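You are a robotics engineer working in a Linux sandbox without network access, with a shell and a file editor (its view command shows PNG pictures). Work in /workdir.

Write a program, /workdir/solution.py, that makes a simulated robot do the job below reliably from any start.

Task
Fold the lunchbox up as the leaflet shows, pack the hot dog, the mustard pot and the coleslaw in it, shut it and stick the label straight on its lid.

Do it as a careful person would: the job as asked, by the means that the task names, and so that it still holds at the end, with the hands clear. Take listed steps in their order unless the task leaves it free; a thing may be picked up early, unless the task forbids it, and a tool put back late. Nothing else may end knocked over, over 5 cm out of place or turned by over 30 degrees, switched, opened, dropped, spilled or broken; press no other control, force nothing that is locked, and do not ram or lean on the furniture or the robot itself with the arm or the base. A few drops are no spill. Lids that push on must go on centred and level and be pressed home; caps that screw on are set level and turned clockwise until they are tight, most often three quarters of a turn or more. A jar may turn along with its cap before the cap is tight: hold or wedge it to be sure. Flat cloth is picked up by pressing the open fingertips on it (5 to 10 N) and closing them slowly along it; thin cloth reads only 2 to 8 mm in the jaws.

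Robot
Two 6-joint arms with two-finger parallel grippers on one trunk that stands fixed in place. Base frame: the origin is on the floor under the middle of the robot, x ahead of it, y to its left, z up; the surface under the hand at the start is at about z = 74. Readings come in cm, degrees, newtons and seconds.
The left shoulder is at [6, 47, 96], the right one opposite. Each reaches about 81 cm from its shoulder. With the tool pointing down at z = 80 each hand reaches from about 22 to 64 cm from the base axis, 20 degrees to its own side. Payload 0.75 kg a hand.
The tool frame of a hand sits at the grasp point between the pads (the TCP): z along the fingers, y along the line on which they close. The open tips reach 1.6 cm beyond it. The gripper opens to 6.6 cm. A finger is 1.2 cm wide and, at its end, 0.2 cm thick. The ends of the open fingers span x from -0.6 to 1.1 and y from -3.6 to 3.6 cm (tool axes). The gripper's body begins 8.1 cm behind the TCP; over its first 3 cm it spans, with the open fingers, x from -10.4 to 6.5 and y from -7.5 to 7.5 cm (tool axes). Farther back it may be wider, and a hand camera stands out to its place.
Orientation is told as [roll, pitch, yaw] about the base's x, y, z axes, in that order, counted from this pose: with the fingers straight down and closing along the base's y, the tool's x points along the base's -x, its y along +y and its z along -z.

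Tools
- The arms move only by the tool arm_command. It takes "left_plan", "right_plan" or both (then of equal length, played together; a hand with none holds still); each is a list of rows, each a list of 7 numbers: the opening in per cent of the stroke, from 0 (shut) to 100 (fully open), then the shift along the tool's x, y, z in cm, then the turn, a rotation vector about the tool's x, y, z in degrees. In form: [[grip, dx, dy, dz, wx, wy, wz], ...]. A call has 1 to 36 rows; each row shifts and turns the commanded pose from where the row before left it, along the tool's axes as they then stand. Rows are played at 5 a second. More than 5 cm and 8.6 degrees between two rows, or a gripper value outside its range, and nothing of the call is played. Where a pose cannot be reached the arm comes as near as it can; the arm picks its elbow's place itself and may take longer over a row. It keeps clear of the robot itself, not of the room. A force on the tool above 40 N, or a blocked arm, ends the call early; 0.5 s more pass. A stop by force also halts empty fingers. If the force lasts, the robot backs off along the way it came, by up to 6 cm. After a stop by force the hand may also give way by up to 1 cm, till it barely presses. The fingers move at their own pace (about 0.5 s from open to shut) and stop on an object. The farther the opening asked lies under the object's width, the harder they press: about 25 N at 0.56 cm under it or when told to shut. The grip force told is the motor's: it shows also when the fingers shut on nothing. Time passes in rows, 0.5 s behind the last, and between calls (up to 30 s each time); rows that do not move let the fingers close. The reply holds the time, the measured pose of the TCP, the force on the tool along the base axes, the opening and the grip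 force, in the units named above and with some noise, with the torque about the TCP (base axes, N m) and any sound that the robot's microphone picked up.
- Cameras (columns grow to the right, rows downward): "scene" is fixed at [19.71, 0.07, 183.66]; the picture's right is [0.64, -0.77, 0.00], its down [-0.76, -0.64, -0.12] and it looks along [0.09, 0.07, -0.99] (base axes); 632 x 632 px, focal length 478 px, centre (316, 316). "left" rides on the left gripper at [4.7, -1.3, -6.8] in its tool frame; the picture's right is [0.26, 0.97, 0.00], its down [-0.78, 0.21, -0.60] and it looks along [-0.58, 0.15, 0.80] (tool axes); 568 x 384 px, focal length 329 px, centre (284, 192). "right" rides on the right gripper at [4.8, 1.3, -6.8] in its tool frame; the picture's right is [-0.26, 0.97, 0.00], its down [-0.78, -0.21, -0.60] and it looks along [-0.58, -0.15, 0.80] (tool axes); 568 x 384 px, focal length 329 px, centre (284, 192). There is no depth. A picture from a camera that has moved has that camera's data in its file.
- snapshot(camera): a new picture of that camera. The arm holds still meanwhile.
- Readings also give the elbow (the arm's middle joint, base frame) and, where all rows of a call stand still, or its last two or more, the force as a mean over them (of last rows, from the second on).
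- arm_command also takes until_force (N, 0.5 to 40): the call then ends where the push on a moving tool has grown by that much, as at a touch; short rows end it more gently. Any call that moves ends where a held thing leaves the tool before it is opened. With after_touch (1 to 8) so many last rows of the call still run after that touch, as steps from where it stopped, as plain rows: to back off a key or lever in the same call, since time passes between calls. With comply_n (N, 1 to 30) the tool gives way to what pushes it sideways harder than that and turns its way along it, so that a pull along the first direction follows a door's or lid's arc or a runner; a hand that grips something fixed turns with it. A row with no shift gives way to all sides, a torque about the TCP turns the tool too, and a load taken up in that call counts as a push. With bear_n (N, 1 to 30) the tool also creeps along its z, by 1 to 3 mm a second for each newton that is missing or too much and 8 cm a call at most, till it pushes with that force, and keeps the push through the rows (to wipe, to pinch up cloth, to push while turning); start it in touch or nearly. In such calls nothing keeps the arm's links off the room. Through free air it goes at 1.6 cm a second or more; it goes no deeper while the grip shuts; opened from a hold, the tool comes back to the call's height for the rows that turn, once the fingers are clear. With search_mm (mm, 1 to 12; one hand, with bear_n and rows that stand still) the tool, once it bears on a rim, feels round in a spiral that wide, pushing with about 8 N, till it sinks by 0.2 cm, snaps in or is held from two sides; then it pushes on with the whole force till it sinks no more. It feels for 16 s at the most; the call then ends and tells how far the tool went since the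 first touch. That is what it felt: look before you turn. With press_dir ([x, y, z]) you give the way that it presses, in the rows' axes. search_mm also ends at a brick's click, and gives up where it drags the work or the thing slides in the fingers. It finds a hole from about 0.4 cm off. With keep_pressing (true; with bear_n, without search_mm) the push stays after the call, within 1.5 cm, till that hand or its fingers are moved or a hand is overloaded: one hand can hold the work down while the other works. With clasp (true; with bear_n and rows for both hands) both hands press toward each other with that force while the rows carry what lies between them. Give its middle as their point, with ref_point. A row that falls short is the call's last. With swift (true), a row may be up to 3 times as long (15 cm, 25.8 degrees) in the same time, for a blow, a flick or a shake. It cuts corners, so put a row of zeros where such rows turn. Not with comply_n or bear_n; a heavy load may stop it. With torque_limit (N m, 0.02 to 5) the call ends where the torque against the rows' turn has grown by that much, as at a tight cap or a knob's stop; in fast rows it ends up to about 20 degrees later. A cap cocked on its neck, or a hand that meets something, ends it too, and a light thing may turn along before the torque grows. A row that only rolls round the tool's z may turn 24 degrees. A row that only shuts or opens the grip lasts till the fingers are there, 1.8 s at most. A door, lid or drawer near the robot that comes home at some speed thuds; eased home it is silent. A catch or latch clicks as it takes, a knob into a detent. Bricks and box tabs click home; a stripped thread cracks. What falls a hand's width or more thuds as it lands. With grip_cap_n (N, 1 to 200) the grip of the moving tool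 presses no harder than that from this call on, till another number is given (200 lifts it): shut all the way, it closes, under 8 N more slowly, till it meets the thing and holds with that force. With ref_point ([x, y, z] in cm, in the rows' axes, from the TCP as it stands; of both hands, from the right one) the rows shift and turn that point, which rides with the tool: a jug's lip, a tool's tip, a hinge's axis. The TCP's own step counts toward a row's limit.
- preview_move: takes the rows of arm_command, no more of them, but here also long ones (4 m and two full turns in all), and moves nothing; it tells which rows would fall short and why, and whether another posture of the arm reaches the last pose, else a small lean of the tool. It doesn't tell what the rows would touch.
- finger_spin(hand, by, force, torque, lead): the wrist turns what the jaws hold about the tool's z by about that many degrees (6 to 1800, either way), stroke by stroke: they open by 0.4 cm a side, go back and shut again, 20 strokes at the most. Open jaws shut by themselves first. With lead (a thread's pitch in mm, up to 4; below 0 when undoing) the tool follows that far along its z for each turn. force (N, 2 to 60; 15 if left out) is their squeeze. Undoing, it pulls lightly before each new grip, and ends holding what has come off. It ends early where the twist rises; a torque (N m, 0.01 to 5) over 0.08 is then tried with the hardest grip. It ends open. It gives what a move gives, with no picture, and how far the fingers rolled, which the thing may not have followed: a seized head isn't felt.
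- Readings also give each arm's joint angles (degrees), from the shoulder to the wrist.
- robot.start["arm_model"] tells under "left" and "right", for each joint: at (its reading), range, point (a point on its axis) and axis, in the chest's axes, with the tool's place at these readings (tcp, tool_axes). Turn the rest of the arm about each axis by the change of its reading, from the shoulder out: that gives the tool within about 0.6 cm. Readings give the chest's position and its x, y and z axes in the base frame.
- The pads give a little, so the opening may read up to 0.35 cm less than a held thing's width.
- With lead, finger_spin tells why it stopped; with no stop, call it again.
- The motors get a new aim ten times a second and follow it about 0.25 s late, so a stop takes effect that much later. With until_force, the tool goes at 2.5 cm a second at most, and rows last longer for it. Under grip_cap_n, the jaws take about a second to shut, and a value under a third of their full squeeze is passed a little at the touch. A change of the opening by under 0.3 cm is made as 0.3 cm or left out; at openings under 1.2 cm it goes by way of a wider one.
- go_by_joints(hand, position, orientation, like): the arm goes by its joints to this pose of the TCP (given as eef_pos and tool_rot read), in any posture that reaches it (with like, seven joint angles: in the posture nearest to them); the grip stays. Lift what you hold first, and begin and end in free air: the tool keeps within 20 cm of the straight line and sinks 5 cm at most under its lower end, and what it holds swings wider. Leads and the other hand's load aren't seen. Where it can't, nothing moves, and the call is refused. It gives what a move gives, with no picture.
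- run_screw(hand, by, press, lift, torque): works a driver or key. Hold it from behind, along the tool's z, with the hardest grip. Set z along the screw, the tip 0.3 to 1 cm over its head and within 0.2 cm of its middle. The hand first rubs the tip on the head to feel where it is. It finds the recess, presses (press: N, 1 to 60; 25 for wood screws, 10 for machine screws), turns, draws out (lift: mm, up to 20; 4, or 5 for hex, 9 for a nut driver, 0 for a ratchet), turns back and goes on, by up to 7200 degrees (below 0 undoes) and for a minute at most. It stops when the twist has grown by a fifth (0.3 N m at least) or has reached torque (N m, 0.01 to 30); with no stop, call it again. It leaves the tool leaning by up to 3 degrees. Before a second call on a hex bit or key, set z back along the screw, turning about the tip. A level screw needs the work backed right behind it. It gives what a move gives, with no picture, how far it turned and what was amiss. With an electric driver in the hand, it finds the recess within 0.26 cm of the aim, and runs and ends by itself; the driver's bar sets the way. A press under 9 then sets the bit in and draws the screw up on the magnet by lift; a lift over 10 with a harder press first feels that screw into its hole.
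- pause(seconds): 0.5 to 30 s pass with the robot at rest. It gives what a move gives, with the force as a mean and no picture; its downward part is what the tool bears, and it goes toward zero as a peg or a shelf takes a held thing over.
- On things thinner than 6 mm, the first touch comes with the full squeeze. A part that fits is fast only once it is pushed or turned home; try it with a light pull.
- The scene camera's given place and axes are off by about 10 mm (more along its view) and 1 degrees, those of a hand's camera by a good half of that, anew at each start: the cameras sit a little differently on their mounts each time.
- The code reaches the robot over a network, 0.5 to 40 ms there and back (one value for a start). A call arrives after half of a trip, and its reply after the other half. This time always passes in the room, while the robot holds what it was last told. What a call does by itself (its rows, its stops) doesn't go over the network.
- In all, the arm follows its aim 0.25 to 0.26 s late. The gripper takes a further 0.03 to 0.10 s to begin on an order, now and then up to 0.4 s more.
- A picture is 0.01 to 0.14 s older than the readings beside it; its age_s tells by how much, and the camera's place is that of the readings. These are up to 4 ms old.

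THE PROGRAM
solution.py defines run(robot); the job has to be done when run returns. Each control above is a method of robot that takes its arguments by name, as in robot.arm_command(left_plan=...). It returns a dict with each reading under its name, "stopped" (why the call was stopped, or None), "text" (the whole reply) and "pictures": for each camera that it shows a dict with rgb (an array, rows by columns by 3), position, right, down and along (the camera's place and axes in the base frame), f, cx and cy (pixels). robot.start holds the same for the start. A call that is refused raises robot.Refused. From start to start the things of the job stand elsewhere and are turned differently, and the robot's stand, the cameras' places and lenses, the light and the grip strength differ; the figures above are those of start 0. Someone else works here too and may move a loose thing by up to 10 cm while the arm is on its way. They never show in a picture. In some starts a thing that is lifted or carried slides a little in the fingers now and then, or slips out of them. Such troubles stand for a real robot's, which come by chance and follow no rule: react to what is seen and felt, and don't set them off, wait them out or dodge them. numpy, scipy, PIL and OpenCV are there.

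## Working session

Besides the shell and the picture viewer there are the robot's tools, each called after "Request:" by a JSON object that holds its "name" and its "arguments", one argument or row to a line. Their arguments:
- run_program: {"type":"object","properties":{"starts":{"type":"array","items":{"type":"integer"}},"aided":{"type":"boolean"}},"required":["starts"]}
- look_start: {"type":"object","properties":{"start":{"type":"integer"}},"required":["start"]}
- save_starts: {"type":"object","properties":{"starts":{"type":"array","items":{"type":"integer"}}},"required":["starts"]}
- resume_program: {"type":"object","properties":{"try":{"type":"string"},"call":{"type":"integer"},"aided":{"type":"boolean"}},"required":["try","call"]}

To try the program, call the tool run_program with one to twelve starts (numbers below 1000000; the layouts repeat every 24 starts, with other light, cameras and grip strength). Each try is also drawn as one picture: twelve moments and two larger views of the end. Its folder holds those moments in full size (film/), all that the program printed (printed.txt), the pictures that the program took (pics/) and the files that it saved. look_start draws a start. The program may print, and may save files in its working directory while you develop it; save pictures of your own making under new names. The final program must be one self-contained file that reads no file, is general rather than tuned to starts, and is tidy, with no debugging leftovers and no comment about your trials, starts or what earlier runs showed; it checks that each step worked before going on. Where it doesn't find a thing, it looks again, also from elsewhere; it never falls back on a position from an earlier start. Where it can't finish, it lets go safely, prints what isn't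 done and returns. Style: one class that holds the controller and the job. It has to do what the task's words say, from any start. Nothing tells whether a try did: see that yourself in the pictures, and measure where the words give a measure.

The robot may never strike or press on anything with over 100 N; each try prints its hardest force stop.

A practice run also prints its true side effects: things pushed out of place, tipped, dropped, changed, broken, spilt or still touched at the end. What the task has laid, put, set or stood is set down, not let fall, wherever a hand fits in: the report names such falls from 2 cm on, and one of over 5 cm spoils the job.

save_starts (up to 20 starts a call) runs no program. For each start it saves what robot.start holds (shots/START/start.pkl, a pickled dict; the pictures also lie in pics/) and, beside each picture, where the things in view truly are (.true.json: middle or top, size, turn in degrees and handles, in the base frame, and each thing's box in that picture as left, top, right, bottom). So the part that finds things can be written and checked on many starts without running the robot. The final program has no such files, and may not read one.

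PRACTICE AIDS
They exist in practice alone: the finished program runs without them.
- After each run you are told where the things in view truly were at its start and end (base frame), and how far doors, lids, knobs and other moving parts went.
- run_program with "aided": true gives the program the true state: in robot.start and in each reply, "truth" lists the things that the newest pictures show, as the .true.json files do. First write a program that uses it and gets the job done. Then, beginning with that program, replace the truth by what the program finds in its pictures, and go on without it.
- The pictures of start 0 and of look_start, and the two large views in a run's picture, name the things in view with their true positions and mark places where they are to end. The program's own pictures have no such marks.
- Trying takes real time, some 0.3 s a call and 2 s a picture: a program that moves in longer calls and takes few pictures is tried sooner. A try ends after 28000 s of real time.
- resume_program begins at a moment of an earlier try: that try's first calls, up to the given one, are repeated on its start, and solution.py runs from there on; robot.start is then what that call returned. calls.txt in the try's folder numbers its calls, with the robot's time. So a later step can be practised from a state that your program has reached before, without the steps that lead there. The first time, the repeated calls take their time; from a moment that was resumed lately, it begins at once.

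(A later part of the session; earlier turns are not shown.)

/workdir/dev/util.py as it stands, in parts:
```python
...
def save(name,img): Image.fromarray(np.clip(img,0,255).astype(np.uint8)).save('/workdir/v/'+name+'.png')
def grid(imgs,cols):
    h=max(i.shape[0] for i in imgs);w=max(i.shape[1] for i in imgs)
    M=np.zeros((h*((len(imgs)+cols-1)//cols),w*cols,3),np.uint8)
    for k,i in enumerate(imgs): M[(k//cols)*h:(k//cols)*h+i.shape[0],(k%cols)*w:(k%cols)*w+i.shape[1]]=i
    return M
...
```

```bash
cd /workdir; md5sum solution.py; cd /workdir/dev; python3 sheet.py 160; ls -la /workdir/v/inside.png /workdir/v/lids.png; cat sheet.py; cat pv.py
```

```text
e080b7646be17741c0c7b6e348f0a164  solution.py
-rw-r--r-- 1 agent agent 918110 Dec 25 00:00 /workdir/v/inside.png
-rw-r--r-- 1 agent agent 900313 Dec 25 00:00 /workdir/v/lids.png
import sys,glob,json,os
import numpy as np,cv2
from PIL import Image
from util import grid,save
def top(f,z,k=11):
    im=np.array(Image.open(f).convert('RGB'));p=json.load(open(f[:-3]+'json'))
    R=np.array([p['right'],p['down'],p['along']]).T
    ys,xs=np.meshgrid(np.arange(19,-7,-1/k),np.arange(47.5,29,-1/k))
    L=(np.dstack([xs,ys,0*xs+z])-p['position'])@R;u=(L[...,:2]/L[...,2:]*p['f']+[p['cx'],p['cy']]).astype(np.float32)
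    return cv2.remap(im,u[...,0],u[...,1],cv2.INTER_CUBIC)
A,B=[],[]
for r in sorted(glob.glob(f'/workdir/runs/{sys.argv[1]}_start*')):
    P=sorted(glob.glob(r+'/pics/*.png'));kind=[f[:-4].split('_')[-1] for f in P]
    tr=[i for i in range(len(P)-2) if kind[i:i+3]==['left','right','scene']]
    a=top(P[tr[-4]+2],78);b=top(P[tr[-1]+2],80.4)
    for im,L in((a,A),(b,B)): cv2.putText(im,r[-3:],(4,20),0,.7,(0,120,0),2);L.append(im)
save('inside',grid(A,4));save('lids',grid(B,4))
import sys
from util import *
import numpy as np,cv2
r=sys.argv[1];ims=[]
for n in sys.argv[2:]:
    f=glob.glob(f'/workdir/runs/{r}/pics/{int(n):03d}_*.png')[0];im=np.array(Image.open(f).convert('RGB'))
    im=np.ascontiguousarray(cv2.resize(im[120:408,100:526],(568,384)) if 'scene' in f else im[::-1,::-1]);cv2.putText(im,n,(4,24),0,.9,(0,200,0),2);ims.append(im)
M=grid(ims,int(np.ceil(len(ims)**.5)));k=min(1,(.8e6/M.shape[0]/M.shape[1])**.5);save('a',cv2.resize(M,None,fx=k,fy=k,interpolation=cv2.INTER_AREA))
```

View /workdir/v/inside.png

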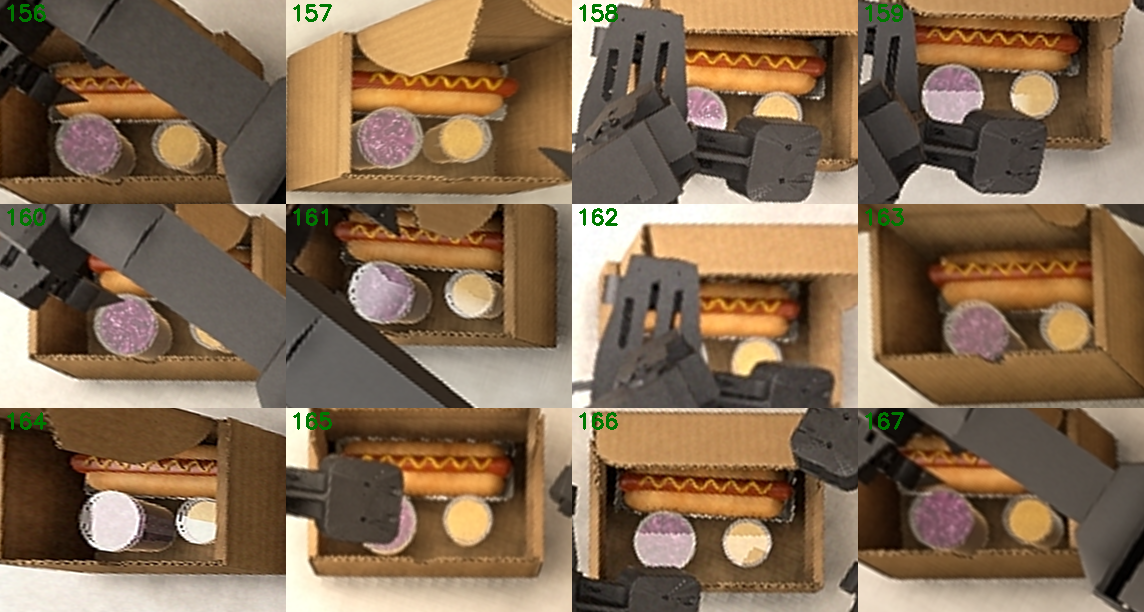

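View /workdir/v/lids.png

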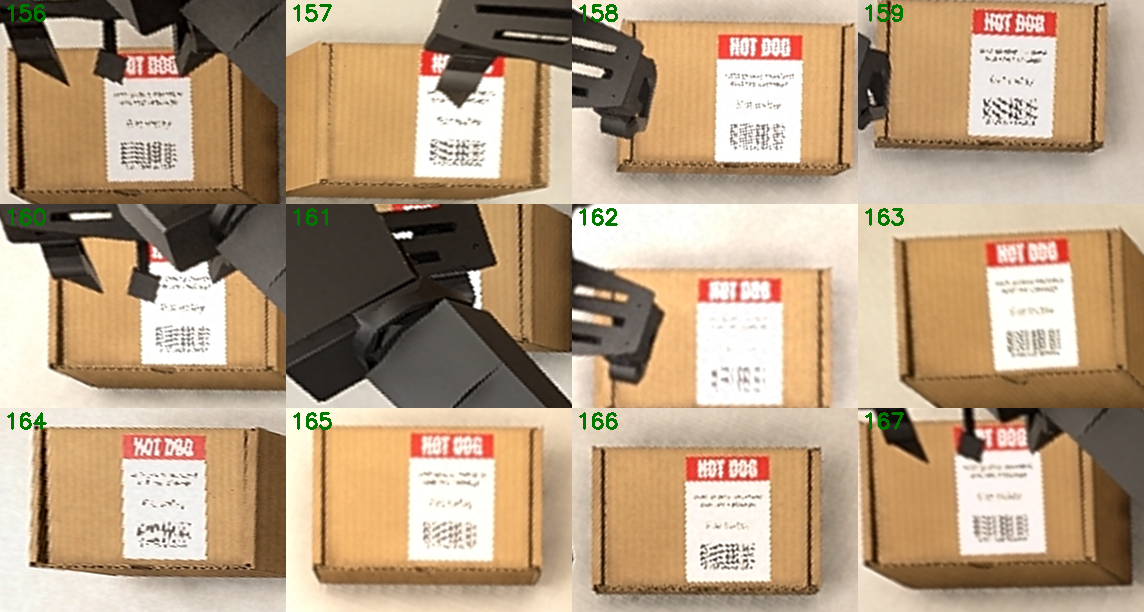

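```bash
cd /workdir/runs; for d in 160_start*; do echo "== $d"; cat $d/printed.txt; done; ls 160_start167 160_start167/pics | head -150
```

```text
== 160_start156
The lunchbox is packed and labelled.
== 160_start157
The lunchbox is packed and labelled.
== 160_start158
The lunchbox is packed and labelled.
== 160_start159
The lunchbox is packed and labelled.
== 160_start160
The lunchbox is packed and labelled.
== 160_start161
The lunchbox is packed and labelled.
== 160_start162
The lunchbox is packed and labelled.
== 160_start163
The lunchbox is packed and labelled.
== 160_start164
The lunchbox is packed and labelled.
== 160_start165
The lunchbox is packed and labelled.
== 160_start166
The lunchbox is packed and labelled.
== 160_start167
While trying to pack the hot dog: the hot dog is not in the fingers
The lunchbox is packed and labelled.
160_start167:
calls.txt
film
film.png
pics
printed.txt
solution.py

160_start167/pics:
000_left.json
000_left.png
000_right.json
000_right.png
000_scene.json
000_scene.png
003_scene.json
003_scene.png
005_right.json
005_right.png
008_right.json
008_right.png
010_right.json
010_right.png
012_right.json
012_right.png
015_right.json
015_right.png
017_right.json
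017_right.png
021_left.json
021_left.png
024_left.json
024_left.png
026_left.json
026_left.png
028_left.json
028_left.png
031_left.json
031_left.png
033_left.json
033_left.png
036_scene.json
036_scene.png
038_right.json
038_right.png
040_left.json
040_left.png
043_left.json
043_left.png
047_left.json
047_left.png
049_left.json
049_left.png
051_left.json
051_left.png
058_left.json
058_left.png
060_left.json
060_left.png
064_left.json
064_left.png
066_left.json
066_left.png
068_left.json
068_left.png
077_left.json
077_left.png
080_left.json
080_left.png
083_left.json
083_left.png
085_left.json
085_left.png
088_left.json
088_left.png
096_left.json
096_left.png
099_left.json
099_left.png
102_left.json
102_left.png
104_left.json
104_left.png
106_left.json
106_left.png
114_left.json
114_left.png
117_left.json
117_left.png
118_right.json
118_right.png
119_scene.json
119_scene.png
132_left.json
132_left.png
135_left.json
135_left.png
136_right.json
136_right.png
137_scene.json
137_scene.png
146_left.json
146_left.png
147_scene.json
147_scene.png
153_left.json
153_left.png
154_scene.json
154_scene.png
169_right.json
169_right.png
170_scene.json
170_scene.png
181_right.json
181_right.png
182_scene.json
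182_scene.png
192_left.json
192_left.png
193_right.json
193_right.png
194_scene.json
194_scene.png
208_left.json
208_left.png
209_right.json
209_right.png
210_scene.json
210_scene.png
216_right.json
216_right.png
217_scene.json
217_scene.png
230_right.json
230_right.png
231_scene.json
231_scene.png
235_left.json
235_left.png
236_right.json
236_right.png
237_scene.json
237_scene.png
242_left.json
242_left.png
243_scene.json
243_scene.png
255_left.json
255_left.png
256_scene.json
```

```bash
cd /workdir/dev; cat > chk160.py <<'E'
import glob,numpy as np,cv2
from PIL import Image
from util import grid,save
ims=[]
for s,which in ((160,-4),(162,-4),(161,-1)):
    P=sorted(glob.glob(f'/workdir/runs/160_start{s}/pics/*.png'));kind=[f[:-4].split('_')[-1] for f in P]
    tr=[i for i in range(len(P)-2) if kind[i:i+3]==['left','right','scene']]
    i=tr[which]
    for f in (P[i-1],P[i],P[i+1]):
        im=np.array(Image.open(f).convert('RGB'))
        im=np.ascontiguousarray(cv2.resize(im[120:408,100:526],(568,384)) if 'scene' in f else im[::-1,::-1])
        cv2.putText(im,f'{s} '+f.split('/')[-1],(4,24),0,.8,(0,200,0),2);ims.append(cv2.resize(im,None,fx=.7,fy=.7,interpolation=cv2.INTER_AREA))
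save('b',grid(ims,3))
E
python3 chk160.py; ls /workdir/runs/160_start167/pics/*.png | xargs -n1 basename | tail -n +70 | tr '\n' ' '; echo; sed -n 255,340p /workdir/runs/160_start167/calls.txt | cut -c1-160
```

```text
255_left.png 256_scene.png 258_left.png 259_scene.png 267_left.png 268_scene.png 288_left.png 289_scene.png 293_left.png 294_right.png 295_scene.png 301_right.png 302_scene.png 310_right.png 311_scene.png 336_right.png 337_scene.png 341_left.png 342_right.png 343_scene.png 349_left.png 350_scene.png 353_left.png 355_left.png 358_left.png 360_left.png 362_left.png 379_left.png 380_right.png 381_scene.png 386_left.png 387_scene.png 390_left.png 392_left.png 395_left.png 397_left.png 399_left.png 408_left.png 409_scene.png 411_left.png 416_left.png 417_right.png 418_scene.png 420_left.png 422_left.png 425_left.png 427_left.png 429_left.png 438_left.png 439_scene.png 441_left.png 443_left.png 444_right.png 445_scene.png 447_left.png 449_left.png 452_left.png 454_left.png 456_left.png 465_left.png 466_scene.png 468_left.png 474_right.png 475_scene.png 484_right.png 485_scene.png 488_left.png 489_right.png 490_scene.png 495_left.png 496_scene.png 505_left.png 506_scene.png 509_left.png 510_scene.png 518_left.png 519_scene.png 522_left.png 523_right.png 524_scene.png 537_left.png 538_right.png 539_scene.png 541_right.png 543_right.png 549_left.png 550_scene.png 554_left.png 566_left.png 567_right.png 568_scene.png 575_left.png 576_right.png 577_scene.png 
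255 467.2 s snapshot
256 467.3 s snapshot
257 470.9 s arm_command
258 473.0 s arm_command
259 475.0 s arm_command
260 475.0 s snapshot
261 475.1 s snapshot
262 475.1 s snapshot
263 479.8 s arm_command
264 481.1 s arm_command
265 482.8 s arm_command
266 485.8 s arm_command
267 487.9 s arm_command
268 487.9 s snapshot
269 488.0 s snapshot
270 489.6 s arm_command
271 492.3 s arm_command
272 494.4 s arm_command
273 496.8 s arm_command
274 502.1 s arm_command
275 504.1 s arm_command
276 506.4 s arm_command
277 506.5 s snapshot
278 506.5 s snapshot
279 507.6 s arm_command
280 512.2 s arm_command
281 514.5 s arm_command
282 515.9 s arm_command
283 518.4 s arm_command
284 521.0 s arm_command
285 525.2 s arm_command
286 526.3 s arm_command
287 528.8 s arm_command
288 530.2 s arm_command
289 534.3 s arm_command
290 538.0 s arm_command
291 541.2 s arm_command
292 541.9 s go_by_joints
293 542.7 s go_by_joints
294 544.0 s arm_command
295 544.9 s arm_command
296 545.7 s arm_command
297 547.6 s arm_command
298 549.5 s arm_command
299 551.9 s arm_command
300 553.4 s arm_command
301 556.0 s arm_command
302 556.0 s snapshot
303 556.0 s snapshot
304 559.2 s arm_command
305 561.3 s arm_command
306 564.7 s arm_command
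307 564.7 s snapshot
308 564.8 s snapshot
309 564.8 s snapshot
310 568.9 s arm_command
311 570.2 s arm_command
312 571.9 s arm_command
313 573.5 s arm_command
314 574.2 s arm_command
315 574.2 s snapshot
316 574.3 s snapshot
317 575.4 s arm_command
318 577.4 s arm_command
319 577.4 s snapshot
320 580.4 s arm_command
321 580.4 s snapshot
322 581.8 s arm_command
323 582.6 s arm_command
324 582.6 s snapshot
325 583.8 s arm_command
326 583.8 s snapshot
327 585.0 s arm_command
328 585.0 s snapshot
329 588.0 s arm_command
330 590.0 s arm_command
331 590.7 s go_by_joints
332 591.5 s go_by_joints
333 592.2 s arm_command
334 594.2 s arm_command
335 595.0 s go_by_joints
336 595.8 s go_by_joints
337 602.7 s arm_command
338 607.5 s arm_command
339 608.2 s go_by_joints
340 610.5 s arm_command
```

View /workdir/v/b.png

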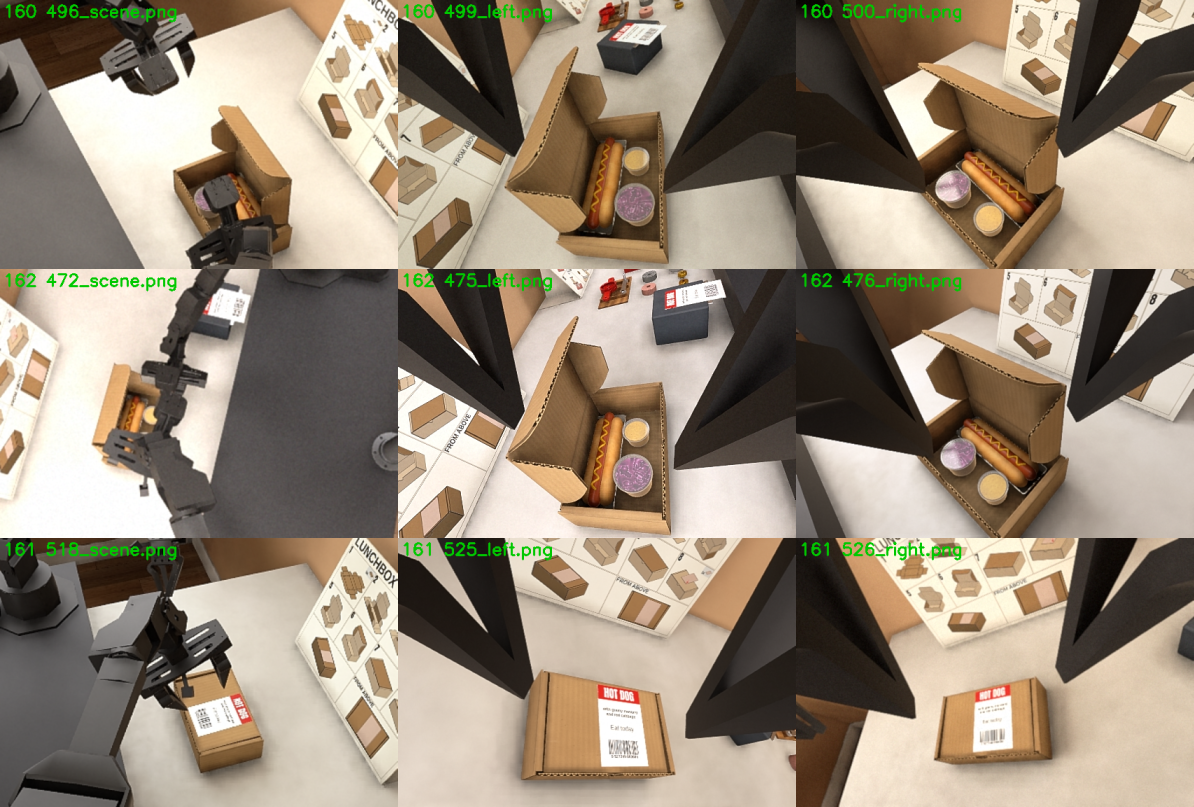

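```bash
cd /workdir/dev; python3 pv.py 160_start167 358 360 362 379 380 381 386 390 399; sed -n 320,350p /workdir/runs/160_start167/calls.txt; grep -n "not in the fingers" -B22 -A6 /workdir/solution.py | head -120
```

```text
320 580.4 s arm_command
321 580.4 s snapshot
322 581.8 s arm_command
323 582.6 s arm_command
324 582.6 s snapshot
325 583.8 s arm_command
326 583.8 s snapshot
327 585.0 s arm_command
328 585.0 s snapshot
329 588.0 s arm_command
330 590.0 s arm_command
331 590.7 s go_by_joints
332 591.5 s go_by_joints
333 592.2 s arm_command
334 594.2 s arm_command
335 595.0 s go_by_joints
336 595.8 s go_by_joints
337 602.7 s arm_command
338 607.5 s arm_command
339 608.2 s go_by_joints
340 610.5 s arm_command
341 614.7 s arm_command
342 615.4 s go_by_joints
343 619.3 s arm_command
344 619.4 s snapshot
345 619.4 s snapshot
346 619.5 s snapshot
347 624.7 s arm_command
348 626.1 s arm_command
349 627.8 s arm_command
350 628.5 s arm_command
1139-        self.travel({'left': self.lookout('left', to_world(self.food[name], 3 * UP), -20, 8, 17)})
1140-        for looks in (3, 3, 2, 1, 1):
1141-            place = seen()
1142-            if place is None:
1143-                self.seek_food(*self.food)
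1144-            else:
1145-                self.food[name] = place
1146-            grip = plan()
1147-            self.travel({'left': raised(grip, 7)})
1148-            if all(itertools.starmap(stays, ((7, .9, .7), (3.4, 2, 1), (0, 4.5, 1.2))[:looks])):
1149-                break
1150-            self.go('left', raised(grip, 7))
1151-        else:
1152-            raise RuntimeError(f'the {name} does not stay in one place')
1153-        self.go('left', shifted(grip, gap=0), dwell=6, grip_cap_n=5)
1154-        self.carried = 'left', grip
1155-        return grip
1156-
1157-    def carry(self, name, *way, speed=9):
1158-        self.go('left', *(shifted(pose, gap=0) for pose in way), speed=speed)
1159-        if abs(self.measured('left').gap - FOOD[name][1] + .4) > 1:
1160-            self.carried = None
1161:            raise RuntimeError(f'the {name} is not in the fingers')
1162-
1163-    def set_down(self, name, pose):
1164-        self.carry(name, raised(pose, 1), raised(pose, -.1), speed=6)
1165-        self.go('left', pose, dwell=3)
1166-        self.carried = None
1167-
--
1846-        tilt, swing, margin = max(itertools.product(range(15, 41, 5), (0, -12, 12), (1, .8, .6)), key=merit)
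1847-        at = partial(self.at_label, tilt, swing)
1848-        self.travel({'right': raised(before(tilt, swing, margin), 4)})
1849-        self.go('right', before(tilt, swing, margin), speed=6)
1850-        self.go('right', *map(at, np.linspace(0, 90 - tilt, 5)),
1851-                *(at(90 - tilt, gap) for gap in (5.4, 4.2, 3, 2, 1, 0, 0, 0)), speed=2)
1852-        self.go('right', shifted(self.goal['right'], peel), speed=4)
1853-        return swing
1854-
1855-    def showing(self, swing):
1856-        return self.label_grip(self.label_target(), [-3.95, 0, 16], 90, swing, 0)
1857-
1858-    def show_label(self, swing):
1859-        """Hold the label level under the other hand's camera, and see how it sits in the fingers."""
1860-        target = self.label_target()
1861-        self.go('right', *self.sweep('right', self.goal['right'], self.showing(swing)), speed=16)
1862-        for azimuth, tilt in ((-90, 12), (-120, 20)):
1863-            self.travel({'left': self.lookout('left', to_world(target, [2, 0, 16]), azimuth, tilt, 28)})
1864-            place = self.find_label([self.look('left')], target, 4, 32, 14.7, droop=.3, least=.6)
1865-            if place is not None:
1866-                along, aside, _ = to_local(place, self.measured('right').p)
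1867-                return np.clip(6.6 - .85 * along, 8.3, 10.3), aside - .15, max(-16, swing + target[2] - place[2])
1868:        raise RuntimeError('the label is not in the fingers')
1869-
1870-    def on_label(self, x, y=LABEL_Y, lean=-6):
1871-        return self.inward('left', x, y, 6.3, lean=lean, gap=3.5)
1872-
1873-    def label_on_lid(self):
1874-        """Where on the lid the label lies."""
```

View /workdir/v/a.png

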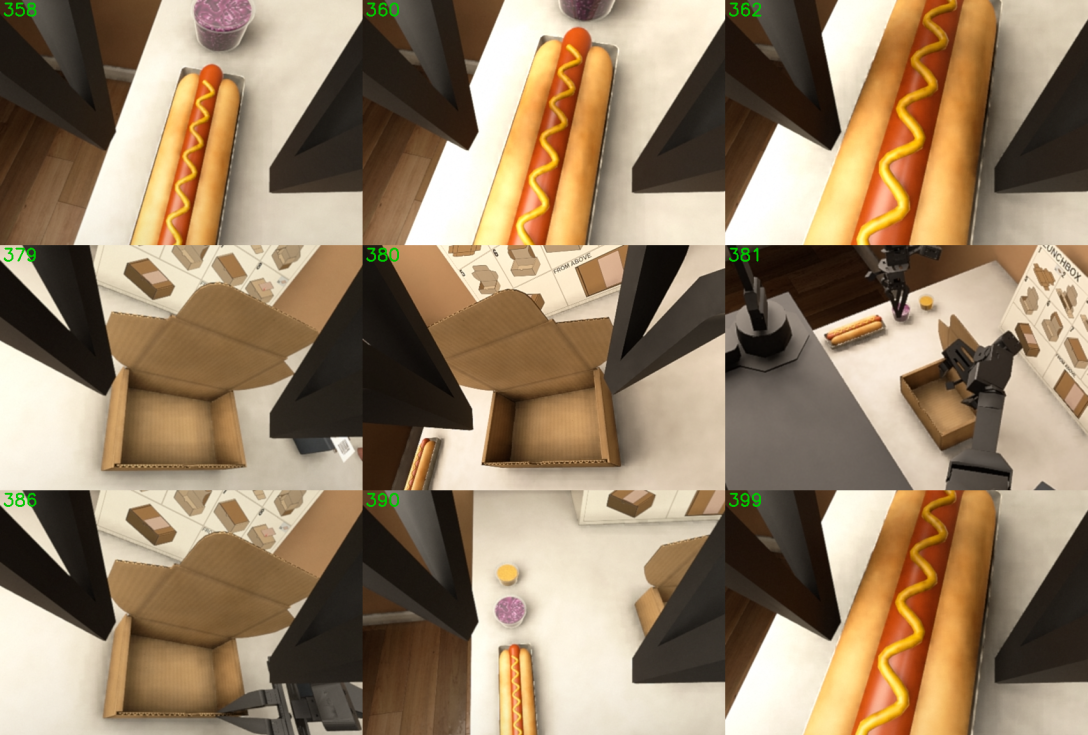

